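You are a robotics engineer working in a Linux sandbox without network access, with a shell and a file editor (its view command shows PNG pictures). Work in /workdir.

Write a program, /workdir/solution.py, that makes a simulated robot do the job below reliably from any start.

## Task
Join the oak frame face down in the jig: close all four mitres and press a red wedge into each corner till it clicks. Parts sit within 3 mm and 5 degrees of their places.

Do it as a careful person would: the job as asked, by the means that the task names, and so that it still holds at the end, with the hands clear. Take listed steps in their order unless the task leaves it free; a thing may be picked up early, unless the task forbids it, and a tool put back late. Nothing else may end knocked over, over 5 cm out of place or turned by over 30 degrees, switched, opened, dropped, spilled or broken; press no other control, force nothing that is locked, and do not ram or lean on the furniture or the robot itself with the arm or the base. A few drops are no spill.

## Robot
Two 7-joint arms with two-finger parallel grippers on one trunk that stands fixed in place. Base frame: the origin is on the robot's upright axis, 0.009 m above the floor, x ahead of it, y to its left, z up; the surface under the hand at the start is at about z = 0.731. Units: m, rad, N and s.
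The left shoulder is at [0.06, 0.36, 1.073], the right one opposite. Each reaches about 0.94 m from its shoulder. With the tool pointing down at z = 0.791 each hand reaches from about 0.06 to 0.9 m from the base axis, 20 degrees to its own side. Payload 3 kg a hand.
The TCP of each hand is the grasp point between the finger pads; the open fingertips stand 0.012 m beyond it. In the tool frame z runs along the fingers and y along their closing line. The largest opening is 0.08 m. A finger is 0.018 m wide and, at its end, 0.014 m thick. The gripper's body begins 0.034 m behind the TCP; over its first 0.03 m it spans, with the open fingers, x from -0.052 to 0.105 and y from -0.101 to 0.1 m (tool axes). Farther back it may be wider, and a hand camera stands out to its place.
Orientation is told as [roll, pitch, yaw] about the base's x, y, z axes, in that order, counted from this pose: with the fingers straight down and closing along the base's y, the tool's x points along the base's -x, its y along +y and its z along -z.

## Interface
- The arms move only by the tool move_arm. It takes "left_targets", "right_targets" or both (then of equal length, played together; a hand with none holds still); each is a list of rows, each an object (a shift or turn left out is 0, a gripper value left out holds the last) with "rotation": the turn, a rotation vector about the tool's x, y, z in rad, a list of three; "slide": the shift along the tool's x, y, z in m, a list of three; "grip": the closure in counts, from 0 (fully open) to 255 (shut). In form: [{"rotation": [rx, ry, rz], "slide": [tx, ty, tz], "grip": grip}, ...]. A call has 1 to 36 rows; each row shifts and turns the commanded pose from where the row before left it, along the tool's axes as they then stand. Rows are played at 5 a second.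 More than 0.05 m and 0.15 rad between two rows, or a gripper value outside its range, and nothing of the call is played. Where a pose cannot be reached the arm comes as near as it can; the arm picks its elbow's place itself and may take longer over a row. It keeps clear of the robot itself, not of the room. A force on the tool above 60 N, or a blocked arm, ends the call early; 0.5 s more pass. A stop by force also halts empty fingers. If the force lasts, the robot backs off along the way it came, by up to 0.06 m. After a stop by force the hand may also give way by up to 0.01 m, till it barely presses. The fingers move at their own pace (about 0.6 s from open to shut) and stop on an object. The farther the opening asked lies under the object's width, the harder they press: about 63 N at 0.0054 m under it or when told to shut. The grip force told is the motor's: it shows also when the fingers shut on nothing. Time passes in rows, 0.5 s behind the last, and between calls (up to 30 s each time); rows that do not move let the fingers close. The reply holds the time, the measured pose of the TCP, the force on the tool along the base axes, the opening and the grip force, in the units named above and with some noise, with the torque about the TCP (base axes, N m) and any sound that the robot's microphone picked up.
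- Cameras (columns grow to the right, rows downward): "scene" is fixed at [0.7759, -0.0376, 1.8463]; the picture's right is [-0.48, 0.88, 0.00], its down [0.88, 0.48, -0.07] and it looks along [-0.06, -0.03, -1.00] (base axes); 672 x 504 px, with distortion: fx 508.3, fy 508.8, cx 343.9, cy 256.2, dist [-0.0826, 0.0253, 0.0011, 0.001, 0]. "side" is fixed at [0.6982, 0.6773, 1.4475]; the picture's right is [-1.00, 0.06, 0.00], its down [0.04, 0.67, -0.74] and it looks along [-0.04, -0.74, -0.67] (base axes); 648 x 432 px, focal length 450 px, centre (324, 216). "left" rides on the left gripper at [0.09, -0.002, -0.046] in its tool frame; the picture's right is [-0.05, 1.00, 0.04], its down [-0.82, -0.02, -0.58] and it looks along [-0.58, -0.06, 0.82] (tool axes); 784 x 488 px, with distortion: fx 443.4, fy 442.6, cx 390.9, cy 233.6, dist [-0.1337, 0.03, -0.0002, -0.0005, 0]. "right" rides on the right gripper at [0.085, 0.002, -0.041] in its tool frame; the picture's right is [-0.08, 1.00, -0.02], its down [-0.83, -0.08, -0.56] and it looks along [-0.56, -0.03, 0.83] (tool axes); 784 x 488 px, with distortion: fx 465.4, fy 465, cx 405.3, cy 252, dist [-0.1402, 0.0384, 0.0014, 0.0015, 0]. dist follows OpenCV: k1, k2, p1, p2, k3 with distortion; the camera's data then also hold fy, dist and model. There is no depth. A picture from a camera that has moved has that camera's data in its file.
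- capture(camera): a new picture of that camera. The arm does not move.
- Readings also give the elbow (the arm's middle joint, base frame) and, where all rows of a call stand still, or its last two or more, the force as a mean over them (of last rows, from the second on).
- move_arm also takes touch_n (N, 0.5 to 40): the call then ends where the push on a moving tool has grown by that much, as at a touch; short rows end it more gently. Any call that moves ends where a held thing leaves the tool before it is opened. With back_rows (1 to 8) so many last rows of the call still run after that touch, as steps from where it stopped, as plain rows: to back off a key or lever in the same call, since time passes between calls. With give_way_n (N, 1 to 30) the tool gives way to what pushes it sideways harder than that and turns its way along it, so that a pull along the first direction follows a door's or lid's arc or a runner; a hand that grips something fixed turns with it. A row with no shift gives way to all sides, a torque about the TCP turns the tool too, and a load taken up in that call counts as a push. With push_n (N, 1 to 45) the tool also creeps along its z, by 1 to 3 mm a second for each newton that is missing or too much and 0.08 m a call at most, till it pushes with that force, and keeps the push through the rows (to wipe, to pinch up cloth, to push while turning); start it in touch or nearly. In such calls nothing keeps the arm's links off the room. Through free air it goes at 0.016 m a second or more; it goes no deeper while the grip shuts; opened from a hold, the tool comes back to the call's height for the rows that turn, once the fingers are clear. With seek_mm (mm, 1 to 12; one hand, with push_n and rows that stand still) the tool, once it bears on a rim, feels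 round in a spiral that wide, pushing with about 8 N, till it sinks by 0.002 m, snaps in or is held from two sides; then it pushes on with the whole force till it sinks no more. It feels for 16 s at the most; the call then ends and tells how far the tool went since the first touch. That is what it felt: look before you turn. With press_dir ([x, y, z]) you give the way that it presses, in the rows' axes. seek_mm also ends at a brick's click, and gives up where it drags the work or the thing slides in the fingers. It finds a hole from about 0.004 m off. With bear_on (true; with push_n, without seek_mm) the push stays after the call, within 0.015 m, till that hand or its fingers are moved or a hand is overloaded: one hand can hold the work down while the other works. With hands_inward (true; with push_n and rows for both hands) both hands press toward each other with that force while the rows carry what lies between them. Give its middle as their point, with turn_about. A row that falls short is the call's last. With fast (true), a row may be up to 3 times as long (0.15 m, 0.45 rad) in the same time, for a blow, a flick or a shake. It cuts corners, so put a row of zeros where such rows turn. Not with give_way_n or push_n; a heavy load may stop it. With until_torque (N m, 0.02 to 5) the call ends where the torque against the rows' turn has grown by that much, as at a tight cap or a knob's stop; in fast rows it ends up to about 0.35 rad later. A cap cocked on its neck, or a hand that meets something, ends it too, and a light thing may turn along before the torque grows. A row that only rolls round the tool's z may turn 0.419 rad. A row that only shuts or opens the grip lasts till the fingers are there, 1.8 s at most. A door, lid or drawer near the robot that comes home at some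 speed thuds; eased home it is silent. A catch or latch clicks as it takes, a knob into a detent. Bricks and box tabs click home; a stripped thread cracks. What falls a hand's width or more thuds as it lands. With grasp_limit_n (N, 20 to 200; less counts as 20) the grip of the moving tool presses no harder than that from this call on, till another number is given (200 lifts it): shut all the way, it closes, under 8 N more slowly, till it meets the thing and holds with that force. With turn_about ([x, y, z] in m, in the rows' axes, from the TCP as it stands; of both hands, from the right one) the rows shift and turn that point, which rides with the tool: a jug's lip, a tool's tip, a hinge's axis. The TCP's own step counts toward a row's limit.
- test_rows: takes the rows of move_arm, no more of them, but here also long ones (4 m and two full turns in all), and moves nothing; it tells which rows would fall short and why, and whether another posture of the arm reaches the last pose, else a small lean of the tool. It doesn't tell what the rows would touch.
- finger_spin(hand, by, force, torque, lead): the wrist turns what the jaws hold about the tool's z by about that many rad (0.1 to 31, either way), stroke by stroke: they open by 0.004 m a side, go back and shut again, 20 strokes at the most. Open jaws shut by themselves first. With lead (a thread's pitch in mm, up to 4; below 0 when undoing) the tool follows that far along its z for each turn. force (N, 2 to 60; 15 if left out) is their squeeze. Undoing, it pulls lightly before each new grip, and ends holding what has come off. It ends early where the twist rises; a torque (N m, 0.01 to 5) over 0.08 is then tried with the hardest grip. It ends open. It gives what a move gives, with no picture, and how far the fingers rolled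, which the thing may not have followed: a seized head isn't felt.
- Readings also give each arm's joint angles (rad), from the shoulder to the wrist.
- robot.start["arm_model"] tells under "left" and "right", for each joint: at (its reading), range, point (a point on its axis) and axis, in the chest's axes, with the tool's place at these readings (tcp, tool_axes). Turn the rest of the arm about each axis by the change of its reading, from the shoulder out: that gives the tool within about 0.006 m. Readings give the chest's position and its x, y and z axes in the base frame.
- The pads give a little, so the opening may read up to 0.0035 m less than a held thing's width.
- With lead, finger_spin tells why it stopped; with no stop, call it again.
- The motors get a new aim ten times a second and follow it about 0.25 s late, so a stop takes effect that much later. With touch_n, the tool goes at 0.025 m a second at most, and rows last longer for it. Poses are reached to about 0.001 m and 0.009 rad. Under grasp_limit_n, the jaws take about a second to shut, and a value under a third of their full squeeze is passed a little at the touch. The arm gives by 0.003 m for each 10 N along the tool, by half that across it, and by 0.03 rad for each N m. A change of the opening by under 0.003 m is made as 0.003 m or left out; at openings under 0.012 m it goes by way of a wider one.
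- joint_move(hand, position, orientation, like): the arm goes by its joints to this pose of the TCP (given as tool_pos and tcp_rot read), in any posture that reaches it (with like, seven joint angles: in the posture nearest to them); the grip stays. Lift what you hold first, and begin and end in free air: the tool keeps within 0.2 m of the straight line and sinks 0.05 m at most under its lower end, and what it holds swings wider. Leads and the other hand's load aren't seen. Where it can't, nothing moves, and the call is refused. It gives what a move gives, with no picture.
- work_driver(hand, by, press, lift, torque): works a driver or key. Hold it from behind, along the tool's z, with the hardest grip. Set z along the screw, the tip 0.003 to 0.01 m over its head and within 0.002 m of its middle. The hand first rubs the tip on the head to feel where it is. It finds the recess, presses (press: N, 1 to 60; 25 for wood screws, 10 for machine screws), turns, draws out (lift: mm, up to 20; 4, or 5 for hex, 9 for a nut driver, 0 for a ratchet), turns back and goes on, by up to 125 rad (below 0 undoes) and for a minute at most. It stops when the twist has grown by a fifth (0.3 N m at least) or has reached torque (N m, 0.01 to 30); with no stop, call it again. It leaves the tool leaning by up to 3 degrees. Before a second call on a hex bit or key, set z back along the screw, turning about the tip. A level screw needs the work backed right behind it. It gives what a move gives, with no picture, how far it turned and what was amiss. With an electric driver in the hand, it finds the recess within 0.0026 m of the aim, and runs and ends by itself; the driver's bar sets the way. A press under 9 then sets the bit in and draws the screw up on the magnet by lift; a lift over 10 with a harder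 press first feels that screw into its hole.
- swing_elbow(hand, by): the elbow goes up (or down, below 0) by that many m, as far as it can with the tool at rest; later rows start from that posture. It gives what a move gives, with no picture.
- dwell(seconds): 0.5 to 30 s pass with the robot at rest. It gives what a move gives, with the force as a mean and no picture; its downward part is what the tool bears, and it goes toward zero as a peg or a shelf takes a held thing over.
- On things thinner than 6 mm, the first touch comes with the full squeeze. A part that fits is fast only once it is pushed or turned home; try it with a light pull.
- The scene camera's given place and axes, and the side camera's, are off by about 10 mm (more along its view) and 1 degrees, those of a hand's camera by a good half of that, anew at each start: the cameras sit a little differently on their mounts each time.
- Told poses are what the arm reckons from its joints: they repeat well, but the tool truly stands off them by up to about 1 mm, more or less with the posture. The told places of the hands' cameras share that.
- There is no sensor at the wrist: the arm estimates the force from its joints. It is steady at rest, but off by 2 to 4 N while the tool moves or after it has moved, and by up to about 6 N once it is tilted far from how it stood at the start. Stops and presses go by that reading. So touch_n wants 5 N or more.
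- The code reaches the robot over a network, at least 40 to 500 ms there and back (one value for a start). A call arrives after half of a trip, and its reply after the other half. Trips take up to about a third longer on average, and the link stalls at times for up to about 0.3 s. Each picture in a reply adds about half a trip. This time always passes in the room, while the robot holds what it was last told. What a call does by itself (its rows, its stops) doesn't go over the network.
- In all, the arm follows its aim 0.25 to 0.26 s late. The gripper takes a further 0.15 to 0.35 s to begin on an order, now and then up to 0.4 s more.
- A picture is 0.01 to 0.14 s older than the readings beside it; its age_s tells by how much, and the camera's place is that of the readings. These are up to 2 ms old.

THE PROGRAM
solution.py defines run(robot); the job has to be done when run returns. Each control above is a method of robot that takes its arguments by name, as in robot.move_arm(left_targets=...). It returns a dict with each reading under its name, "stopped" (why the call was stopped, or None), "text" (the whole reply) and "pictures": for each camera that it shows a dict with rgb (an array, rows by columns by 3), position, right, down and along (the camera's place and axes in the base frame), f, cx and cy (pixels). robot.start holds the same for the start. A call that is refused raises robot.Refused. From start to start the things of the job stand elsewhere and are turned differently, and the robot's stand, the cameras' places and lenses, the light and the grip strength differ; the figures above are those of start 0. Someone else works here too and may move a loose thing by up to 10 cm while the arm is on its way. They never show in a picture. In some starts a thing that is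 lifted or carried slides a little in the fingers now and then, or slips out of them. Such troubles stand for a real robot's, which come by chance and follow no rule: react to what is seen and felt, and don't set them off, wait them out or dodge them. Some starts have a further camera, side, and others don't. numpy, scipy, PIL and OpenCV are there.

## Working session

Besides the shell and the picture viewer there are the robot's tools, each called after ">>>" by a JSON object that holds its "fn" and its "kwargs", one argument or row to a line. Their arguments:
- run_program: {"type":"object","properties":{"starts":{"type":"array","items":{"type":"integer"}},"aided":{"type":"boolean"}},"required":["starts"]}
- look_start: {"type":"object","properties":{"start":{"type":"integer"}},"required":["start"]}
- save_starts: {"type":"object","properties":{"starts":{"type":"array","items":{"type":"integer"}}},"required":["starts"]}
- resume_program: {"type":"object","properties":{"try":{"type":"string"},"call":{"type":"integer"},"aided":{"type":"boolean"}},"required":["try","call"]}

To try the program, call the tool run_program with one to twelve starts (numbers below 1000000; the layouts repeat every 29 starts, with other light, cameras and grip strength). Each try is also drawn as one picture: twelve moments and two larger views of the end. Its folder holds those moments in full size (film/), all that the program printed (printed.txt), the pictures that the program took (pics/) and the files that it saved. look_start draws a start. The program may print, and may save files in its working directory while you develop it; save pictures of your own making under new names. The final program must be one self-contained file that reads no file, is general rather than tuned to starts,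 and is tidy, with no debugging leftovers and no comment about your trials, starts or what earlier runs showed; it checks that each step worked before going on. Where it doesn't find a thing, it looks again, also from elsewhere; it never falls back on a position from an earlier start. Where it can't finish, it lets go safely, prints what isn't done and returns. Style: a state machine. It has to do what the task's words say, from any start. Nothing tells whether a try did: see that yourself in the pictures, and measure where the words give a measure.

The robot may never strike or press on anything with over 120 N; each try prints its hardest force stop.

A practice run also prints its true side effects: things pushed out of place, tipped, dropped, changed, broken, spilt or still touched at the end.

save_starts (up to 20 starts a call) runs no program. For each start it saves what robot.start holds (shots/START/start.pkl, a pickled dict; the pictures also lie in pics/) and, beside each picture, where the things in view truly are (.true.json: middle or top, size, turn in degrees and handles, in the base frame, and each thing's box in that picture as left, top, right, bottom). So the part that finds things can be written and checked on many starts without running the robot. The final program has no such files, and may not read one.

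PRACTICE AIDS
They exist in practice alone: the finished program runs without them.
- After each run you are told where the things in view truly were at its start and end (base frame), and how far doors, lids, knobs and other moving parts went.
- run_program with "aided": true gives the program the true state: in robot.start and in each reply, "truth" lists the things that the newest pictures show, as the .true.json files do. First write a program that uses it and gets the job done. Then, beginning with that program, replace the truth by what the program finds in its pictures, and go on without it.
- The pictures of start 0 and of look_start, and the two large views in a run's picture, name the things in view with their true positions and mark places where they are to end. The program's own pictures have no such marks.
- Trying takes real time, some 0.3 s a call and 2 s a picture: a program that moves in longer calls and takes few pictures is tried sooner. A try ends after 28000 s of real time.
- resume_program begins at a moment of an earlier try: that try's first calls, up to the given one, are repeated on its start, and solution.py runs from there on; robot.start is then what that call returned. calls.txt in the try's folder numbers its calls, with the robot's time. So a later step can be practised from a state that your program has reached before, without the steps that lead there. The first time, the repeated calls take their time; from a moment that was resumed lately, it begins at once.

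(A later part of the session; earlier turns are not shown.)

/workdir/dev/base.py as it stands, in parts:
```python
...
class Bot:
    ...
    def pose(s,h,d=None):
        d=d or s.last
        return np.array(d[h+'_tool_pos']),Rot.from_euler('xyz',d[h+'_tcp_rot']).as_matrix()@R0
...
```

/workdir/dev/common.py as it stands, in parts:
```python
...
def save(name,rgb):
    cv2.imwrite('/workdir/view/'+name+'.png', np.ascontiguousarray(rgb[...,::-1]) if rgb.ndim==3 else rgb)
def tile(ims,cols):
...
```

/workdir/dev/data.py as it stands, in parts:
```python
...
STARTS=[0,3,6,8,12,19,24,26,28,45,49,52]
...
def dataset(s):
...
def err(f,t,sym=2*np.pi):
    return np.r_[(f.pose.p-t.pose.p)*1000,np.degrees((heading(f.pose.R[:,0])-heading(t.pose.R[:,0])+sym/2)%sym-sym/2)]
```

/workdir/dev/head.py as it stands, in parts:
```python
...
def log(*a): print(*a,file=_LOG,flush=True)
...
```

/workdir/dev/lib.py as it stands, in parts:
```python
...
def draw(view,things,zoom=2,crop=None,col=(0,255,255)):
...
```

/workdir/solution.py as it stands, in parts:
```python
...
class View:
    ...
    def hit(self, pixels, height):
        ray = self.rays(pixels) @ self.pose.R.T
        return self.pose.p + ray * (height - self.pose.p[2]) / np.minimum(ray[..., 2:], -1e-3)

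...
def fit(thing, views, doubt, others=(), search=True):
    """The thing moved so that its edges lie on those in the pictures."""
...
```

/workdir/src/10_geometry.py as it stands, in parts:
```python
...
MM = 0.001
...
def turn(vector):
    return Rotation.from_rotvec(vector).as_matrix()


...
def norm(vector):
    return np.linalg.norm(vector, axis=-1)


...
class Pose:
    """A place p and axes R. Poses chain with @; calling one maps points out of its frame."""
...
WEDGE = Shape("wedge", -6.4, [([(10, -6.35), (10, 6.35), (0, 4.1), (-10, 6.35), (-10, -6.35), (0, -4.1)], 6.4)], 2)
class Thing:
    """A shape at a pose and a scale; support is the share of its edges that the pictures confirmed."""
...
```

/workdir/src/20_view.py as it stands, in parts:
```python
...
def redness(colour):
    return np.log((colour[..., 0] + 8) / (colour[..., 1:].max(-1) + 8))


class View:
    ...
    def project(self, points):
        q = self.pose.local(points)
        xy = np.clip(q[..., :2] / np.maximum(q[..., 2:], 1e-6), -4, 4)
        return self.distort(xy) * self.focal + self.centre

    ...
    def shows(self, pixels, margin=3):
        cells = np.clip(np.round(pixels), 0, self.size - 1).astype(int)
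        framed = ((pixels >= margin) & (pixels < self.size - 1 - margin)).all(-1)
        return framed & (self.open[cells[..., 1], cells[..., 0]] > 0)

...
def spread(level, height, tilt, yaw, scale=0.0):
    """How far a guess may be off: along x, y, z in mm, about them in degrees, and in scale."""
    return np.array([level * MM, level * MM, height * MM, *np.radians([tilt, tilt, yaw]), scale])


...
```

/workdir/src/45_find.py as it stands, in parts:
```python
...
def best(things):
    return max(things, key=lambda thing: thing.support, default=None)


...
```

```bash
cd /workdir && cat src/30_arm.py src/40_calibrate.py src/45_find.py
```

```text
# ---------------------------------------------------------------- arms

DOWN = np.diag([-1.0, 1.0, -1.0])
OPEN = 0.08
TIP = 0.012


class Setback(Exception):
    """A step did not work; the state machine looks again and decides how to go on."""


def attitude(yaw, lean=np.zeros(3)):
    """Tool axes with the fingers down, turned by yaw, then leaning about a level axis."""
    return turn(lean) @ turn(Z * yaw) @ DOWN


def yaw_and_lean(R):
    axis = np.cross(R[:, 2], Z)
    lean = unit(axis) * np.arctan2(norm(axis), -R[2, 2])
    return heading((turn(-lean) @ R @ DOWN)[:, 0]), lean


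def box(x, y, z):
    return lattice(x, y, z).reshape(-1, 3)


class Arm:
    """One arm with its gripper and its camera. aim is the pose that it was last told to take."""

    UPPER, FORE, WRIST, HAND = 0.327, 0.393, 0.088, 0.207

    def __init__(self, robot, name):
        self.robot, self.name, self.reply = robot, name, robot.start
        self.model = {key: np.array(value, float) for key, value in robot.start["arm_model"][name].items()}
        self.chest = Pose(robot.start["chest position"], np.transpose(robot.start["chest axes"]))
        self.shoulder = self.chest(self.model["point"][0])
        self.side = np.sign(self.shoulder[1])
        self.rest = Pose(self.shoulder + [0.3, 0, 0.13], attitude(0))
        self.aim = self.tool
        self.mount = self.tool.inverse() @ View(robot.start["pictures"][name]).told
        self.correction = Pose()
        self.clicks = 0

    def reading(self, key):
        return np.array(self.reply[f"{self.name}_{key}"], float)

    @property
    def tool(self):
        return Pose(self.reading("tool_pos"), Rotation.from_euler("xyz", self.reading("tcp_rot")).as_matrix() @ DOWN)

    @property
    def gap(self):
        return float(self.reading("finger_gap"))

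    def posture(self, pose):
        """For a tool pose: the wrist's distance from the shoulder, its bend, and its roll from mid-range."""
        axis = pose.R[:, 2]
        line = pose.p - self.HAND * axis - self.shoulder
        ahead = unit(line - axis * (line @ axis))
        line = line - self.WRIST * ahead
        stretch = norm(line)
        cosine = (stretch ** 2 + self.FORE ** 2 - self.UPPER ** 2) / (2 * stretch * self.FORE)
        droop = 0.21 + np.arccos(min(1.0, cosine))
        forearm = np.cos(droop) * unit(line) - np.sin(droop) * unit(Z - line * line[2] / stretch ** 2)
        return stretch, forearm @ ahead, wrap(heading(-forearm @ pose.R) + self.side * np.pi / 4)

    def slack(self, pose):
        """The room that the arm has to spare at a tool pose; below 0 it is out of reach or out of its lane."""
        stretch, bend, roll = self.posture(pose)
        hand, wrist = self.side * pose.p[1], self.side * pose(-Z * self.HAND)[1]
        lane = min(max(hand, abs(self.shoulder[1])) + 0.05 - wrist, min(hand, wrist) + 0.2)
        return min(0.708 - stretch, stretch - 0.3, (bend - 0.25) / 4, (2.55 - abs(roll)) / 4, lane)

    def chain(self, angles):
        """The tool's pose and the elbow's place at these joint angles."""
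        model, links = self.model, [self.chest]
        for point, R in zip(model["point"], turn(model["axis"] * (angles - model["at"])[:, None])):
            links.append(links[-1] @ Pose(point - R @ point, R))
        return links[-1] @ Pose(model["tcp"], model["tool_axes"].T), links[3](model["point"][3])

    def joints(self, pose):
        """Joint angles for a tool pose, with the elbow up and no farther out than the shoulder."""
        def misfit(angles):
            tool, elbow = self.chain(angles)
            outboard = max(0.0, self.side * (elbow[1] - self.shoulder[1]) + 0.01)
            return [*300 * (tool.p - pose.p), *50 * (tool.R - pose.R).ravel(), 40 * outboard, 0.4 * angles[2]]

        low, high = self.model["range"].T
        roll = (low[6] + high[6]) / 2 + self.side * self.posture(pose)[2]
        guess = np.clip([0.2, 0.3, 0, 2, 0, 1, roll], low + 0.1, high - 0.1)
        return least_squares(misfit, guess, bounds=(low + 0.05, high - 0.02), ftol=1e-4, max_nfev=80).x

    def path(self, goal, step, swing, start=None):
        """Poses on the straight way to a goal, turning the way round that the wrist allows."""
        start = start or self.aim
        (yaw, lean), (end_yaw, end_lean) = yaw_and_lean(start.R), yaw_and_lean(goal.R)
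        bearing = heading(goal.p - self.shoulder) - heading(start.p - self.shoulder)
        rough = self.posture(goal)[2] - self.posture(start)[2] + bearing
        spin = rough + wrap(end_yaw - yaw - rough)
        count = int(max(norm(goal.p - start.p) / step, (abs(spin) + 2 * norm(end_lean - lean)) / swing)) + 1
        return [Pose(start.p + t * (goal.p - start.p), attitude(yaw + t * spin, lean + t * (end_lean - lean)))
                for t in np.arange(1, count + 1) / count]

    def note(self, reply, aim):
        """Take in the reply to a move. False if the move ended early."""
        self.reply = reply
        self.clicks += any(sound in str(reply.get("heard")) for sound in ("snap", "click"))
        whole = not reply["stopped"] and not any("out of reach" in key for key in reply)
        self.aim = aim if whole else self.tool
        return whole

    def travel(self, goal):
        """Go to a pose through free air, in short stages that keep the elbow tucked in."""
        for pose in self.path(goal, 0.2, 1.6):
            reply = self.robot.joint_move(hand=self.name, position=pose.p.tolist(), like=self.joints(pose).tolist(),
                                          orientation=Rotation.from_matrix(pose.R @ DOWN).as_euler("xyz").tolist())
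            if not self.note(reply, pose):
                raise Setback(f"the {self.name} arm stopped on its way")

    def move(self, *goals, step=0.02, gap=None, rest=0, **options):
        """Go straight through nearby goals, then stand still for rest rows. False if it ended early."""
        poses = [self.aim]
        for goal in goals:
            poses += self.path(goal, step, 0.14, poses[-1])
        poses += poses[-1:] * rest
        rows = [{"rotation": rotvec(a.R.T @ b.R).tolist(), "slide": a.local(b.p).tolist()}
                for a, b in zip(poses, poses[1:])]
        if gap is not None:
            rows[0]["grip"] = int(np.clip(round(255 * (1 - gap / OPEN)), 0, 255))
        return all(self.note(self.robot.move_arm(**{f"{self.name}_targets": rows[k:k + 36]}, **options), poses[-1])
                   for k in range(0, len(rows), 36))

    def grip(self, gap):
        self.move(gap=gap, rest=3)

    def look(self):
        self.move(rest=1)
        view = View(self.robot.capture(camera=self.name)["pictures"][self.name], self.correction)
        for side in (1, -1):
            span = side * (self.gap / 2 - 2 * MM), side * (self.gap / 2 + 0.028)
            view.cover(self.tool(box((-0.013, 0.013), span, (-0.03, TIP + 2 * MM))))
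        return view

    def viewpoint(self, target, distance, yaw, tilt):
        """The tool pose that has a target in the middle of the picture; tilt turns the camera downward."""
        R = attitude(yaw) @ turn(Y * tilt)
        return Pose(target - R @ self.mount(Z * distance), R)


# ---------------------------------------------------------------- camera mount

def grain(view, points, margin):
    """The table's grain as seen from above, and where a whole patch of it is in the picture."""
    colour, seen = view.from_above(points)
    seen &= cv2.blur(warmth(colour), (5, 5)) > np.percentile(warmth(view.rgb), 75) - 0.25
    light = np.log(colour.sum(-1) + 24)
    seen = cv2.erode(seen.astype(np.uint8), np.ones((margin, margin), np.uint8), borderValue=0)
    return cv2.GaussianBlur(light, (0, 0), 1.0) - cv2.GaussianBlur(light, (0, 0), 4), seen


def peak_offset(scores):
    """Where a clear, rounded peak lies, counted from the middle of the scores; else None."""
    i, j = np.unravel_index(scores.argmax(), scores.shape)
    if scores[i, j] < 0.7 or min(i, j) < 1 or max(i, j) > len(scores) - 2:
        return None
    q = scores[i - 1:i + 2, j - 1:j + 2].astype(float)
    skew = (q[0, 2] + q[2, 0] - q[0, 0] - q[2, 2]) / 4
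    curve = np.array([[2 * q[1, 1] - q[0, 1] - q[2, 1], skew], [skew, 2 * q[1, 1] - q[1, 0] - q[1, 2]]])
    if np.linalg.eigvalsh(curve)[0] < 0.015:
        return None
    fine = np.linalg.solve(curve, [q[2, 1] - q[0, 1], q[1, 2] - q[1, 0]]) / 2
    return fine + (i, j) - len(scores) // 2 if abs(fine).max() < 1 else None


def shared_spots(views, middle, search, cell=0.7 * MM, half=14):
    """Spots on the table that two views show, as rows of: view, view, pixel, pixel."""
    points = middle + lattice(*[np.arange(-350, 350) * cell] * 2, [0])[:, :, 0]
    grains = [grain(view, points, 2 * half + 9) for view in views]
    wide, rows = half + search, []
    inner = np.pad(np.ones((len(points) - 2 * wide,) * 2, np.uint8), wide)
    for a, b in itertools.combinations(range(len(views)), 2):
        (first, seen), (second, also_seen) = grains[a], grains[b]
        spots = cv2.goodFeaturesToTrack(first, 40, 0.01, half, mask=seen & also_seen & inner, blockSize=5)
        for j, i in () if spots is None else spots[:, 0].astype(int):
            offset = peak_offset(cv2.matchTemplate(second[i - wide:i + wide + 1, j - wide:j + wide + 1],
                                                   first[i - half:i + half + 1, j - half:j + half + 1],
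                                                   cv2.TM_CCOEFF_NORMED))
            if offset is not None:
                twin = points[i, j] + np.append(offset, 0) * cell
                rows.append([a, b, *views[a].project(points[i, j]), *views[b].project(twin)])
    return np.array(rows)


def calibrate(views, middle):
    """The correction of a hand camera's mount and the table's height that make all views agree."""
    places, axes = np.array([view.told.p for view in views]), np.array([view.told.R for view in views])

    def on_table(x, index, rays):
        start = (places + axes @ x[:3])[index]
        rays = np.einsum("nij,nj->ni", (axes @ turn(x[3:6]))[index], rays)
        return (start + rays * (x[6] - start[:, 2:]) / rays[:, 2:])[:, :2]

    def misfit(x, first, second):
        return (on_table(x, *first) - on_table(x, *second)).ravel()

    x = np.append(np.zeros(6), middle[2])
    for search, tolerance in ((45, 2 * MM), (5, 0.4 * MM)):
        spots = shared_spots(views, np.append(middle[:2], x[6]), search)
        if len(spots) < 40:
            raise Setback("too little of the table's grain is in sight")
        pairs = [(spots[:, k].astype(int), views[0].rays(spots[:, 2 + 2 * k:4 + 2 * k])) for k in (0, 1)]
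        x = least_squares(misfit, x, loss="cauchy", f_scale=tolerance, x_scale=0.01, args=pairs).x
        correction = Pose(x[:3], turn(x[3:6]))
        for view in views:
            view.pose = view.told @ correction
    log("calib", len(spots), x * 1000, np.median(abs(misfit(x, *pairs))) * 1000)  # DEV
    if np.median(abs(misfit(x, *pairs))) > 0.5 * MM:
        raise Setback("the views of the table do not agree")
    return correction, x[6]


# ---------------------------------------------------------------- finding things

def edge_maps(view, points, pool):
    """For eight edge directions, how clear an edge lies near each point of a lattice, thinned by pool."""
    colour, seen = view.from_above(points)
    smooth = cv2.GaussianBlur(colour, (0, 0), 0.8)
    down, across = np.gradient(smooth, axis=(0, 1)) / (cv2.blur(colour, (11, 11)) + 25)
    steps = np.array([norm(across * np.cos(a) - down * np.sin(a)) for a in np.arange(8) * np.pi / 8], np.float32)
    steps = np.maximum(steps - 0.7 * np.roll(steps, 4, 0), 0) ** 2 * seen
    return [cv2.blur(cv2.dilate(step / (step + 0.1 ** 2), np.ones((pool + 1,) * 2)), (pool,) * 2)[::pool, ::pool]
            for step in steps]


def outlines(shapes, scales, view, foot, cell, count):
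    """Guesses at things that lie flat at the height foot, from their outlines in one view."""
    frame = view.hit(lattice((0, view.size[0]), (0, view.size[1])).reshape(-1, 2), foot)
    low, high = np.clip([frame.min(0)[:2], frame.max(0)[:2]], (0.2, -0.8), (1.15, 0.8))
    top = shapes[0].corners[:, 2].max()
    level = foot + (top - shapes[0].floor) * np.mean(scales)
    points = lattice(np.arange(low[0], high[0], cell), np.arange(low[1], high[1], cell), [level])[:, :, 0]
    maps, points = [np.pad(m, 70) for m in edge_maps(view, points, 3)], points[::3, ::3]
    rows, columns = points.shape[:2]
    guesses = []
    for shape in shapes:
        upper = (shape.points[:, 2] > -2 * MM) & (abs(shape.tangents[:, 2]) < 0.1)
        trials = list(itertools.product(scales, np.radians(np.arange(0, 180 if shape is JIG else 360, 2.5))))
        scores = np.zeros((len(trials), rows, columns), np.float32)
        for score, (scale, yaw) in zip(scores, trials):
            cells = np.round(shape.points[upper] @ turn(Z * yaw).T * scale / (3 * cell)).astype(int) + 70
            ways = np.round((heading(shape.tangents[upper].T) + yaw) * 8 / np.pi).astype(int) % 8
            for (i, j, _), way in zip(cells, ways):
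                score += maps[way][i:i + rows, j:j + columns]
        best = scores.max(0) / upper.sum()
        peaks = np.argwhere((best == cv2.dilate(best, np.ones((7, 7)))) & (best > 0.3))
        for i, j in sorted(peaks, key=lambda peak: -best[tuple(peak)])[:count]:
            scale, yaw = trials[scores[:, i, j].argmax()]
            middle = np.append(points[i, j, :2], foot - shape.floor * scale)
            guesses.append(Thing(shape, Pose(middle, turn(Z * yaw)), scale, best[i, j]))
    return guesses


def showing(views, thing):
    """The two views that have the most of a thing in the picture."""
    def worth(view):
        share = view.shows(view.project(thing.place(thing.shape.points))).mean()
        return share - 0.2 * norm(view.pose.p - thing.pose.p)

    return sorted(views, key=worth)[-2:]


def overlap(first, second):
    core = first.place(first.shape.points * 0.7)
    return second.holds(core).mean() > 0.1


def distinct(things):
    """The things, best confirmed first, without those that lie inside a better one."""
    kept = []
    for thing in sorted(things, key=lambda thing: -thing.support):
        if not any(overlap(thing, other) or overlap(other, thing) for other in kept):
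            kept.append(thing)
    return kept


def best(things):
    return max(things, key=lambda thing: thing.support, default=None)


def find_sides(views, table, scale):
    guesses = [guess for view in views for guess in outlines((LONG, SHORT), [scale], view, table + 9 * MM, MM, 4)]
    sides = [fit(guess, showing(views, guess), spread(2, 5, 2, 1.5)) for guess in guesses]
    return distinct(side for side in sides if side.support > 0.2)
```

```bash
cd /workdir && for f in mk.sh head.py pics.py lib.py common.py data.py e_col.py e_w1.py f1.py; do echo "#### $f"; cat dev/$f; done
```

```text
#### mk.sh
#!/bin/bash
# experiment build: library + dev head + experiment on stdin
cd /workdir; cat src/[1-4]*.py dev/head.py - > solution.py
#### head.py
import pickle, time
np.set_printoptions(suppress=True,linewidth=220,precision=2)
_LOG=open('log.txt','w')
def log(*a): print(*a,file=_LOG,flush=True)
def desc(t): return '%s p=%s rpy=%s s=%.4f sup=%.2f'%(t.shape.name,t.pose.p*1000,Rotation.from_matrix(t.pose.R).as_euler('xyz',degrees=True),t.scale,t.support)
def from_truth(t,scale):
    n=t['name']; yaw=np.radians(t['yaw'])
    if 'jig' in n: return Thing(JIG,Pose(np.array(t['centre'])+[0,0,.001],turn(Z*yaw)),scale)
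    if 'wedge' in n: return Thing(WEDGE,Pose(t['centre'],turn(Z*(yaw+np.pi/4))),scale)
    if 'oak' in n: return Thing(LONG if 'long' in n else SHORT,Pose(t['centre'],turn(Z*yaw)),scale)
class Spy:
    def __init__(s,r): s.r=r; s.start=r.start; s.Refused=r.Refused; s.pics=[]; s.n=0; s.last=r.start; s.truth=r.start.get('truth')
    def __getattr__(s,k):
        f=getattr(s.r,k)
        def call(**kw):
            d=f(**kw); s.n+=1
            if 'truth' in d: s.truth=d['truth']
            if k=='capture':
                s.pics.append(dict(n=s.n,cam=kw['camera'],pic=d['pictures'][kw['camera']],truth=d.get('truth'),read={a:b for a,b in s.last.items() if a not in('pictures','truth','arm_model')}))
                log('  #%d capture %s -> pic %d'%(s.n,kw['camera'],len(s.pics)-1))
            elif 't' in d:
                s.last=d
                h='left' if 'left_targets' in kw or kw.get('hand')=='left' else 'right'
                ex={a:b for a,b in d.items() if (a not in s.r.start or a=='heard') and 'allow' not in a and 'mean' not in a and a!='truth' and 'stopped' not in a}
                log('  #%d t=%.1f %s %s'%(s.n,d['t'],k[:4],h[0]),len(kw.get(h+'_targets',())),{a:b for a,b in kw.items() if 'targets' not in a} or '','p',np.array(d[h+'_tool_pos'])*1000,'r',np.degrees(d[h+'_tcp_rot']),'F',d.get(h+'_mean force',d[h+'_contact_force']),'T',d[h+'_ft_torque'],'gap %.1f %.0fN'%(d[h+'_finger_gap']*1000,d[h+'_finger_force']),(d['stopped'] or '').replace('the force on the tool changed by as much as was asked; the commanded pose now lies on the row\'s line, as far along as the tool got','TOUCH'),ex or '')
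            else: log('  #%d'%s.n,k,d.get('text'))
            return d
        return call
    def dump(s,**extra): pickle.dump(dict(pics=s.pics,**extra),open('log.pkl','wb'))
#### pics.py
# python pics.py RUN idx... [-c cols] [-s scale] -> view/p.png
import sys,argparse
from common import *
ap=argparse.ArgumentParser(); ap.add_argument('run'); ap.add_argument('idx',nargs='+',type=int); ap.add_argument('-c',type=int,default=2); ap.add_argument('-s',type=float,default=1); ap.add_argument('-b',nargs=4,type=int); ap.add_argument('-o',default='p')
a=ap.parse_args()
d=pickle.load(open(glob.glob('/workdir/runs/%s*/log.pkl'%a.run)[0],'rb'))['pics']
ims=[]
for i in a.idx:
    im=np.array(d[i]['pic']['rgb'])
    if a.b: im=im[a.b[1]:a.b[3],a.b[0]:a.b[2]]
    im=cv2.resize(im,None,fx=a.s,fy=a.s,interpolation=cv2.INTER_CUBIC if a.s>1 else cv2.INTER_AREA)
    cv2.putText(im,str(i),(4,18),0,.6,(0,255,255),2); ims.append(im)
save(a.o,tile(ims,a.c)); print(len(d))
#### lib.py
import glob
from common import *
np.set_printoptions(suppress=True,linewidth=200,precision=2)
for _f in sorted(glob.glob('/workdir/src/[0-9]*.py')): exec(compile(open(_f).read(),_f,'exec'))
def draw(view,things,zoom=2,crop=None,col=(0,255,255)):
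    im=cv2.resize(np.clip(view.rgb,0,255).astype(np.uint8),None,fx=zoom,fy=zoom,interpolation=cv2.INTER_CUBIC)
    for t in things:
        P=t.place(t.shape.points)
        sight=P+t.shape.outward@t.pose.R.T*.3*MM
        sight=sight+np.geomspace(.7*MM,.06,20)[:,None,None]*unit(view.pose.p-P)
        uv=(view.project(P[~t.holds(sight).any(0)])+.5)*zoom-.5
        for u in uv: cv2.circle(im,tuple(np.round(u*16).astype(int)),14,col,-1,cv2.LINE_AA,4)
    if crop is not None:
        c=(view.project(crop[0])*zoom).astype(int); r=crop[1]
        im=cv2.getRectSubPix(im,(2*r,2*r),(float(c[0]),float(c[1])))
    return im
def desc(t): return '%s p=%s rpy=%s s=%.4f sup=%.2f'%(t.shape.name,t.pose.p*1000,Rotation.from_matrix(t.pose.R).as_euler('xyz',degrees=True),t.scale,t.support)
def from_truth(t,scale):
    n=t['name']; yaw=np.radians(t['yaw'])
    if 'jig' in n: return Thing(JIG,Pose(np.array(t['centre'])+[0,0,.001],turn(Z*yaw)),scale)
    if 'wedge' in n: return Thing(WEDGE,Pose(t['centre'],turn(Z*(yaw+np.pi/4))),scale)
    if 'oak' in n: return Thing(LONG if 'long' in n else SHORT,Pose(t['centre'],turn(Z*yaw)),scale)
#### common.py
import pickle, json, glob, os, numpy as np, cv2
def load(s):
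    d=pickle.load(open(f'/workdir/shots/{s}/start.pkl','rb'))
    return d
def truth(s,cam='scene'):
    return json.load(open(f'/workdir/shots/{s}/pics/000_{cam}.true.json'))['things']
def save(name,rgb):
    cv2.imwrite('/workdir/view/'+name+'.png', np.ascontiguousarray(rgb[...,::-1]) if rgb.ndim==3 else rgb)
def tile(ims,cols):
    h=max(i.shape[0] for i in ims); w=max(i.shape[1] for i in ims)
    rows=(len(ims)+cols-1)//cols
    out=np.zeros((rows*h,cols*w,3),np.uint8)
    for k,i in enumerate(ims):
        if i.ndim==2: i=np.dstack([i]*3)
        out[k//cols*h:k//cols*h+i.shape[0],k%cols*w:k%cols*w+i.shape[1]]=i
    return out
#### data.py
from lib import *
import time
STARTS=[0,3,6,8,12,19,24,26,28,45,49,52]
class Fake:
    def __init__(s,st): s.start=st
def dataset(s):
    d=pickle.load(open(f'/workdir/runs/011_start{s}/log.pkl','rb')); G={}
    r=Fake(load(0))
    for i,p in enumerate(d['pics']):
        h=p['cam']
        if h=='scene': G['scene']=[View(p['pic'])]; continue
        a=Arm(r,h); a.reply=p['read']; a.correction=Pose(*d[h][:2]); a.move=lambda **k:0; r.capture=lambda camera:{'pictures':{h:p['pic']}}
        v=a.look(); v.cam=h
        G.setdefault(d['tags'][i],[]).append(v)
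    tr=d['pics'][0]['truth']; sc=tr[0]['size'][0]/.26
    T=[from_truth(t,sc) for t in tr if 'board' not in t['name']]
    for t,u in zip(T,tr): t.tilt=u['tilt']
    return G,T,(d['left'][2]+d['right'][2])/2,sc
def err(f,t,sym=2*np.pi):
    return np.r_[(f.pose.p-t.pose.p)*1000,np.degrees((heading(f.pose.R[:,0])-heading(t.pose.R[:,0])+sym/2)%sym-sym/2)]
#### e_col.py
def vantage(arm, target, distance, along=None, base=0.0):
    def cost(pose):
        camera = pose @ arm.mount
        askew = 0 if along is None else 1 - abs(camera.R[:, 0] @ along)
        return 2 * np.arccos(-camera.R[2, 2]) + askew + 0.15 * abs(arm.posture(pose)[2] - arm.posture(arm.aim)[2])
    poses = [arm.viewpoint(target, distance, yaw, tilt) for yaw in np.arange(16) * np.pi / 8 for tilt in (0.2, 0.5, 0.8)]
    for pose in sorted(poses, key=cost):
        pair = [pose.moved(k * base * distance * pose.R[:, 1]) for k in ((1, -1) if base else (0,))]
        if all(arm.slack(p) > 0.01 and p.p[2]>TZ+.06 and p(-Z*.25)[1]>JP[1]-.45 and p(-Z*.25)[0]<JP[0]+.15 for p in pair):
            return pair
    return []
def run(robot):
    robot=Spy(robot); out={'tags':{}}
    try: go(robot,out)
    finally: robot.dump(**out)
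def go(robot,out):
    global TZ,JP
    A={h:Arm(robot,h) for h in ('left','right')}
    for a in A.values():
        a.park=Pose([.33,a.side*.42,1.0],attitude(0)); a.move(a.park)
    robot.capture(camera='scene')
    tr=robot.truth; s=tr[0]['size'][0]/.26; TZ=tr[0]['foot_top_z'][0]
    T=[from_truth(t,s) for t in tr if 'board' not in t['name']]
    jig=T[0]; JP=jig.pose.p
    def shoot(a,poses,tag):
        V=[]
        for P in poses:
            if not a.move(P,rest=2): print('stop',tag,end=' ')
            V.append(a.look()); out['tags'][len(robot.pics)-1]=tag
        if not V: print('none',tag,end=' ')
        return V
    for h,a in A.items():
        mid=np.array([JP[0]-.15,JP[1]+a.side*.1,.74])
        az=heading(mid-a.shoulder)-a.side*np.pi/4
        P=[a.viewpoint(mid,d,az+roll,tilt) for roll,tilt,d in ((-2.3,0,.2),(-1.6,.3,.3),(-.8,.6,.28),(-.8,0,.19),(0,.3,.34),(.8,.6,.19),(.8,0,.28),(1.6,.4,.3),(2.3,0,.2))]
        V=shoot(a,[p for p in P if a.slack(p)>0],'cal')
        try:
            a.correction,z=calibrate(V,mid); print('%.1f'%((z-TZ)*1000),end=' ')
            out[h]=(a.correction.p,a.correction.R,z)
        except Setback as e: print(e)
        shoot(a,vantage(a,JP,.32,jig.pose.R[:,0],.2),'jig')
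        for dx in (-.12,.02,.16):
            shoot(a,vantage(a,JP+[dx,a.side*.32,0],.4,Y),'survey')
        for t in T[1:]:
            if (t.pose.p[1]>0)==(a.side>0):
                shoot(a,vantage(a,t.pose.p,.16,None,.25) if t.shape is WEDGE else vantage(a,t.pose.p,.25,t.pose.R[:,0],.2),(t.shape.name,tuple(t.pose.p)))
        a.move(a.aim.moved(Z*.08),a.park)
#### e_w1.py
POCKET=Shape('pocket',-1,[(rectangle(-16,-10.2,-12,12),0),(rectangle(10.2,16,-12,12),0),([(-10.2,6.7),(0,4.25),(10.2,6.7),(10.2,12),(-10.2,12)],0),([(-10.2,-6.7),(0,-4.25),(10.2,-6.7),(10.2,-12),(-10.2,-12)],0)],1)
_o=np.array([(10.2,-6.7),(10.2,6.7),(0,4.25),(-10.2,6.7),(-10.2,-6.7),(0,-4.25)])*MM
POCKET.points=np.array([[*(a+(b-a)*t),0] for a,b in zip(_o,np.roll(_o,-1,0)) for t in np.linspace(.15,.85,6)])
POCKET.tangents=np.array([[*unit(b-a),0] for a,b in zip(_o,np.roll(_o,-1,0)) for t in np.linspace(.15,.85,6)])
POCKET.outward=POCKET.points*0+Z
def pocket(jig,sx,sy): return Thing(POCKET,jig.pose@Pose(np.array([95*sx,70*sy,22])*MM*S,turn(Z*heading([sx,-sy]))),S)
def take(a,w,across=False,up=.0065):
    w=inspect(a,w,.14)
    w=w.at(Pose(w.pose.p,turn(Z*heading(w.pose.R[:,0]))))
    g=max([Pose([0,0,-w.half[2]+up+TIP],attitude(y+(0 if across else np.pi/2))) for y in (0,np.pi)],key=lambda g:-abs(a.posture(w.pose@g)[2]))
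    P=w.pose@g
    a.move(P.moved(Z*.03),gap=.032); a.move(P.moved(Z*.01)); a.move(P,rest=1)
    a.move(a.aim,gap=0,rest=2)
    g=w.pose.inverse()@a.tool
    a.move(P.moved(Z*.06),step=.02,rest=2); v=a.look()
    held=fit(w.at(a.tool@g.inverse()),[v],spread(1,.5,1,1)); log('held',desc(held.at(a.tool.inverse()@held.pose)),g.inverse().p*1000)
    c=g.inverse().p; c[1]=0
    return c
def over(a,k,c,across=False):
    R=min([attitude(heading(k.pose.R[:,0])+y+(0 if across else np.pi/2)) for y in (0,np.pi)],key=lambda R:abs(a.posture(Pose(k.pose.p,R))[2]))
    return Pose(k.pose.p+Z*.0064*S-R@c,R)
#### f1.py
from data import *
for s in STARTS:
    G,T,z,sc=dataset(s); t0=time.time()
    g=outlines((JIG,),(.94,1,1.06),G['scene'][0],.74,1.5*MM,3)
    F=[fit(x,G['scene'],spread(3,.01,.01,1.5,.03)) for x in g]
    print(s,'jig %.1fs'%(time.time()-t0),*['[%.0f %.2f %.2f]'%(norm(err(f,T[0])[:2]),x.support,f.support) for x,f in zip(g,F)],end=' ')
    t0=time.time(); S=find_sides(G['survey']+G['jig'][:1],z,sc); print('sides %.1fs'%(time.time()-t0),end=' ')
    for f in S[:6]:
        e=min([err(f,t) for t in T if t.shape is f.shape],key=norm)
        print('%s%.2f(%.1f)'%(f.shape.name[0],f.support,norm(e)),end=' ')
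    print()
```

View /workdir/start0/pics/000_scene.png

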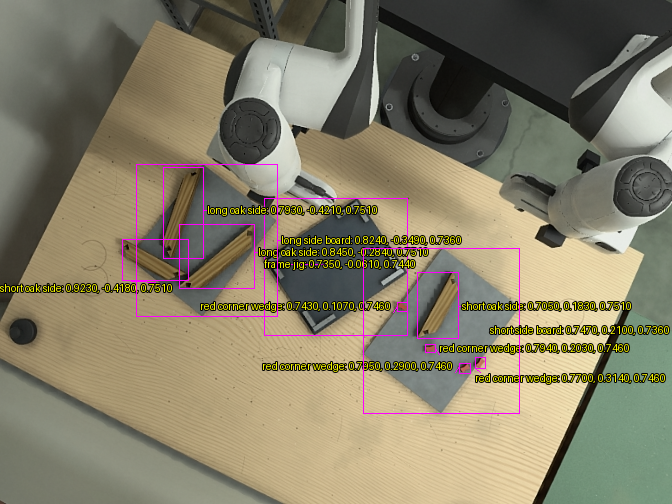

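```bash
cd /workdir && ls shots | tr '\n' ' '; cat shots/3/pics/000_scene.true.json | head -c 2500; ls runs/011_start3; cd dev; python -c "
from data import *
G,T,z,sc=dataset(3)
for k,v in G.items(): print(k,len(v))
"
```

```text
0 1 10 1000 1001 1002 1003 1004 1005 11 12 13 14 15 16 17 18 19 2 20 21 22 23 24 25 26 27 28 29 3 32 35 37 4 5 500000 500001 500002 58 6 61 64 66 7 8 9 999990 999991 999992 {"time_s": 0.0, "things": [{"name": "frame jig", "centre": [0.684, 0.013, 0.754], "size": [0.281, 0.227, 0.028], "yaw": 81.0, "tilt": 0, "foot_top_z": [0.74, 0.768], "box": [277, 153, 442, 308]}, {"name": "long oak side", "centre": [0.748, 0.319, 0.76], "size": [0.238, 0.039, 0.024], "yaw": 172.0, "tilt": 0, "foot_top_z": [0.749, 0.772], "box": [445, 108, 517, 191]}, {"name": "short oak side", "centre": [0.817, -0.243, 0.76], "size": [0.184, 0.039, 0.024], "yaw": 0.0, "tilt": 0, "foot_top_z": [0.749, 0.772], "box": [282, 332, 345, 396]}, {"name": "long oak side", "centre": [0.742, 0.263, 0.76], "size": [0.238, 0.039, 0.024], "yaw": -16.0, "tilt": 0, "foot_top_z": [0.749, 0.772], "box": [422, 126, 483, 219]}, {"name": "short oak side", "centre": [0.851, -0.321, 0.76], "size": [0.184, 0.039, 0.024], "yaw": 173.0, "tilt": 0, "foot_top_z": [0.749, 0.772], "box": [281, 354, 339, 426]}, {"name": "red corner wedge", "centre": [0.713, -0.372, 0.755], "size": [0.025, 0.025, 0.014], "yaw": -138.0, "tilt": 0, "foot_top_z": [0.749, 0.762], "box": [235, 359, 247, 371]}, {"name": "red corner wedge", "centre": [0.686, -0.269, 0.755], "size": [0.025, 0.025, 0.014], "yaw": 140.0, "tilt": 0, "foot_top_z": [0.749, 0.762], "box": [261, 315, 273, 327]}, {"name": "red corner wedge", "centre": [0.664, -0.168, 0.747], "size": [0.025, 0.025, 0.014], "yaw": 119.0, "tilt": 0, "foot_top_z": [0.74, 0.753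], "box": [289, 275, 299, 287]}, {"name": "red corner wedge", "centre": [0.812, -0.397, 0.747], "size": [0.025, 0.025, 0.014], "yaw": 3.0, "tilt": 90, "foot_top_z": [0.729, 0.765], "box": [260, 400, 272, 413]}, {"name": "long side board", "centre": [0.748, 0.302, 0.744], "size": [0.186, 0.255, 0.009], "yaw": -88.0, "tilt": 0, "foot_top_z": [0.74, 0.749], "box": [399, 98, 537, 228]}, {"name": "short side board", "centre": [0.786, -0.27, 0.744], "size": [0.21, 0.284, 0.009], "yaw": -79.0, "tilt": 0, "foot_top_z": [0.74, 0.749], "box": [217, 277, 383, 435]}]}calls.txt
film
film.png
log.pkl
log.txt
pics
printed.txt
solution.py
scene 1
cal 18
jig 4
survey 6
('long side', (np.float64(0.748), np.float64(0.319), np.float64(0.76))) 2
('long side', (np.float64(0.742), np.float64(0.263), np.float64(0.76))) 2
('short side', (np.float64(0.817), np.float64(-0.243), np.float64(0.76))) 2
('short side', (np.float64(0.851), np.float64(-0.321), np.float64(0.76))) 2
('wedge', (np.float64(0.713), np.float64(-0.372), np.float64(0.755))) 2
('wedge', (np.float64(0.686), np.float64(-0.269), np.float64(0.755))) 2
('wedge', (np.float64(0.664), np.float64(-0.168), np.float64(0.747))) 2
('wedge', (np.float64(0.812), np.float64(-0.397), np.float64(0.747))) 2
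```

```bash
cd /workdir/dev && cat > w1.py <<'E'
from data import *
ims=[];ims2=[]
for s in STARTS:
    G,T,z,sc=dataset(s)
    for k,V in G.items():
        if k[0]=='wedge':
            v=V[0]; c=v.project(np.array(k[1]))
            im=cv2.getRectSubPix(v.rgb.astype(np.uint8),(110,110),tuple(c))
            ims.append(im)
            r=redness(im.astype(np.float32))
            ims2.append(np.clip((r+.1)*200,0,255).astype(np.uint8))
    while len(ims)%4: ims.append(ims[-1]*0); ims2.append(ims2[-1]*0)
save('p',np.vstack([tile(ims,12),tile(ims2,12)]))
E
python w1.py
```

```text
(no output)
```

View /workdir/view/p.png

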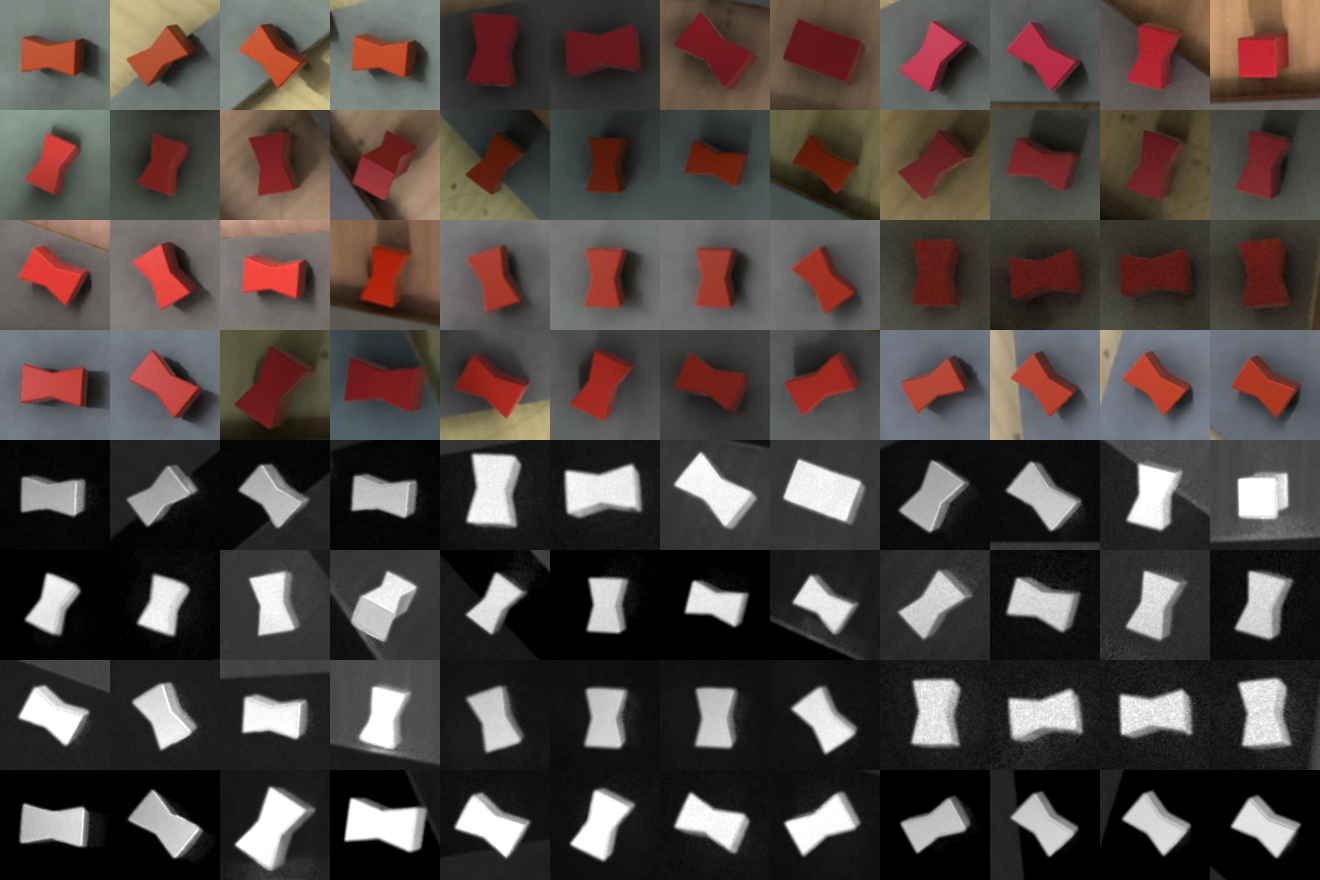

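```bash
cd /workdir && cat >> src/45_find.py <<'E'


def red_blobs(view, height):
    """The outlines, in pixels, of red patches that are of a wedge's size if they lie at that height."""
    red = cv2.GaussianBlur(redness(view.rgb), (0, 0), 0.7) * view.open
    labels, count = ndimage.label(red > 0.5)
    blobs = []
    for label in range(1, count + 1):
        patch = labels == label
        patch &= red > 0.6 * np.percentile(red[patch], 90)
        outline = max(cv2.findContours(patch.astype(np.uint8), cv2.RETR_EXTERNAL, cv2.CHAIN_APPROX_NONE)[0], key=len)
        area = cv2.contourArea(view.hit(outline[:, 0], height)[:, :2].astype(np.float32) / MM)
        if 70 < area < 1100 and view.shows(outline[:, 0]).all():
            blobs.append(outline[:, 0].astype(float))
    return blobs


def middle_of(outline):
    return np.array(cv2.minAreaRect(outline.astype(np.float32))[0])


def red_spots(views, height):
    """The places of the red patches that the views show."""
    spots = []
    for view in views:
        for blob in red_blobs(view, height):
            spot = view.hit(middle_of(blob), height)
            if all(norm(spot - other) > 12 * MM for other in spots):
                spots.append(spot)
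    return spots


def find_wedge(views, spot, scale):
    """The wedge nearest to a spot, however it lies, from its silhouettes in two close views; or None."""
    blobs = [min(red_blobs(view, spot[2]), key=lambda blob: norm(middle_of(blob) - view.project(spot)), default=None)
             for view in views]
    if any(blob is None for blob in blobs):
        return None
    middle = least_squares(lambda p: np.ravel([view.project(p) - middle_of(blob) for view, blob in zip(views, blobs)]),
                           spot, x_scale=MM)
    if abs(middle.fun).max() > 4:
        return None
    resting = [turn(Z * yaw) @ turn(axis * np.pi / 2) for axis in (Y, Z) for yaw in np.radians(np.arange(0, 180, 3))]
    trials = np.concatenate([resting, Rotation.random(6000, random_state=0).as_matrix()])
    corners = middle.x + scale * WEDGE.corners @ trials.transpose(0, 2, 1)
    ways = turn(np.outer(np.arange(12) * np.pi / 12, Z))[:, 0, :2].T
    misfit = sum(norm(np.ptp(view.project(corners) @ ways, axis=1) - np.ptp(blob @ ways, axis=0))
                 for view, blob in zip(views, blobs))
    flat, tilted = (best(fit(Thing(WEDGE, Pose(middle.x, R @ turn(X * roll)), scale), views, spread(0.5, 1.5, tilt, 3))
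                         for roll in (0, np.pi / 2))
                    for R, tilt in ((trials[misfit[:len(resting)].argmin()], 0.01), (trials[misfit.argmin()], 5)))
    log("wedge", flat.support, tilted.support, middle.fun)  # DEV
    leaning = abs(tilted.pose.R[2]).max() < np.cos(0.15) and tilted.support > flat.support + 0.05
    return tilted if leaning else flat
E
cd dev && cat > w2.py <<'E'
from data import *
import lib
lib.log=lambda *a: print('  [%.2f %.2f %.1f]'%(a[1],a[2],abs(a[3]).max()),end='')
ims=[]
for s in STARTS:
    G,T,z,sc=dataset(s); t0=time.time()
    W=[t for t in T if t.shape is WEDGE]
    for tag in ('survey','scene'):
        S=red_spots(G[tag]+(G['jig'] if tag=='survey' else []),z+.015)
        print(s,tag,['%.0f'%min(norm((p-w.pose.p)[:2])*1000 for w in W) for p in S],end=' ')
    print('%.1fs'%(time.time()-t0))
    for k,V in G.items():
        if k[0]=='wedge':
            t=min(W,key=lambda w:norm(w.pose.p-k[1])); t0=time.time()
            f=find_wedge(V,np.array(k[1])+[.003,-.003,.004],sc)
            if f is None: print('none'); continue
            print(err(f,t,np.pi).round(1),abs(f.pose.R[2]).round(2) if abs(f.pose.R[2,2])<.99 else '',t.tilt or '',end='')
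            ims.append(draw(V[0],[f],2,(f.pose.p,80)))
    print('%.1f'%(time.time()-t0))
save('p',tile(ims,8))
E
python w2.py
```

```text
0 survey ['3', '1', '1', '1'] 0 scene ['20', '20', '23', '22'] 0.2s
  [0.36 0.45 0.4][-0.5 -0.7  6.5 77.2] [1. 0. 0.]   [0.34 0.39 0.6][ 0.5  0.2  2.1 -9.6] [0.83 0.53 0.17]   [0.76 0.39 0.7][-0.1  0.1 -0.3 -0.1]    [0.34 0.39 0.4][  0.3  -1.    6.5 -45.5] [1. 0. 0.] 0.1
3 survey ['2', '1', '4', '1'] 3 scene ['28', '30', '32', '35'] 0.2s
  [0.64 0.64 0.3][ 0.1 -0.8 -0.3  0.2]    [0.27 0.34 0.7][  0.   -0.4   3.  -72.4] [0.98 0.06 0.21]   [0.23 0.28 0.2][-0.3 -1.6  4.9 12.8] [0.83 0.12 0.54]   [0.30 0.40 0.5][-0.7 -0.4  6.8  0.7] [0.98 0.13 0.13] 900.1
6 survey ['1', '1', '1', '1', '51', '117', '43'] 6 scene ['8', '12', '12', '11'] 0.3s
  [0.71 0.37 0.9][-0.1 -0.2  0.2  0.2]    [0.74 0.38 0.9][-0.2 -0.1 -0.6  0.3]    [0.69 0.69 0.6][ 0.3  0.4 -2.  -0.5]    [0.69 0.69 0.1][  0.5  -0.3  -1.5 -82.1] [1. 0. 0.] 900.1
8 survey ['1', '1', '3', '4'] 8 scene ['788', '21', '19', '13', '13'] 0.2s
  [0.72 0.36 0.1][ 0.5  0.  -0.2 -0.4]    [0.64 0.33 0.8][0.2 0.2 0.7 0.1]    [0.68 0.27 0.1][ 0.5 -0.5 -0.5  0. ]    [0.32 0.66 1.5][-0.1 -0.3  0.3 17.2] [0.86 0.   0.51] 590.1
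12 survey ['3', '2', '1', '2', '515'] 12 scene ['22', '21', '22', '19'] 0.2s
  [0.24 0.29 0.2][ 0.2 -1.3  2.3 -0.9] [0.9  0.43 0.01]   [0.75 0.34 0.3][-0.6 -0.6 -1.2 -0.4]    [0.29 0.34 0.4][ -0.1  -1.4   6.3 -77.6] [1. 0. 0.]   [0.25 0.34 0.2][ 0.4  0.   6.4 40.9] [0.98 0.15 0.14] 0.1
19 survey ['783', '769', '800', '784', '2', '1', '0', '3'] 19 scene ['29', '29', '28', '28'] 0.2s
  [0.26 0.31 0.4][0.7 0.1 4.8 0. ] [0.79 0.61 0.02]   [0.31 0.34 0.2][  0.    0.3   7.4 -69.7] [1. 0. 0.]   [0.64 0.27 0.0][-0.5 -0.5 -0.9 -0.3]    [0.66 0.34 0.5][ 0.3 -0.4 -0.3  0.2]  0.1
24 survey ['0', '212', '1', '0', '5'] 24 scene ['229', '211', '232', '3', '305', '3', '333', '3', '600', '6'] 0.2s
  [0.78 0.37 0.8][-0.2  0.1 -0.8  0.1]    [0.73 0.75 0.2][-0.1 -0.1 -1.1  0.4]    [0.30 0.39 0.0][ -0.4  -1.2   5.6 -84.1] [1. 0. 0.]   [0.65 0.33 0.5][-0.4  0.1 -0.4 -0.5]  0.1
26 survey ['2', '1', '3', '2'] 26 scene ['22', '22', '20', '19'] 0.2s
  [0.63 0.33 0.4][ 0.1 -0.9  0.4  0.3]    [0.66 0.33 0.2][ 0.2 -0.7  0.9  0.2]    [0.68 0.33 0.1][ 0.1 -0.9  0.3  0.1]    [0.63 0.32 1.5][ 0.4 -1.2  0.6  0.7]  0.1
28 survey ['894', '1', '1', '0', '1'] 28 scene ['26', '26', '27', '27'] 0.2s
  [0.62 0.62 0.3][-0.5 -0.1 -0.7  0.2]    [0.36 0.40 0.2][ 0.6 -0.   4.3 65.6] [1. 0. 0.]   [0.59 0.41 1.0][-0.2 -0.3 -1.6  0.6]    [0.66 0.37 0.2][ 0.1 -0.1 -1.1 -0.1]  0.1
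45 survey ['1', '1', '1', '3'] 45 scene ['790', '561', '30', '32', '13', '14'] 0.1s
  [0.78 0.36 0.6][-0.4  0.1 -1.3 -0.1]    [0.76 0.37 0.8][ 0.2 -0.3 -1.3  0.9]    [0.62 0.28 1.1][-0.5  0.4 -0.2 -0.1]    [0.25 0.23 1.0][ -1.4  -1.4   7.  -89.7] [1. 0. 0.] 0.1
49 survey ['2', '1', '1', '8'] 49 scene ['11', '9', '9', '9'] 0.2s
  [0.29 0.37 0.8][  1.5  -0.8  -0.8 -38.6] [0.94 0.22 0.27]   [0.71 0.30 0.8][ 0.3 -0.5  0.2 -0.4]    [0.27 0.33 0.1][ 0.9 -0.1  3.  11.3] [0.65 0.1  0.75]   [0.25 0.32 0.8][-0.2 -1.1  5.1  6.1] [0.67 0.12 0.74] 0.1
52 survey ['2', '1', '1', '1'] 52 scene ['889', '867', '848', '9', '9', '10', '9'] 0.2s
  [0.24 0.34 1.5][-0.1  1.   7.2 26.1] [0.98 0.2  0.09]   [0.77 0.35 0.9][ 0.2  0.5 -1.3  0.1]    [0.80 0.39 0.4][ 0.8  0.7 -1.3  0.1]    [0.80 0.36 0.1][ 0.5 -0.2 -1.1  0.6]  0.1
```

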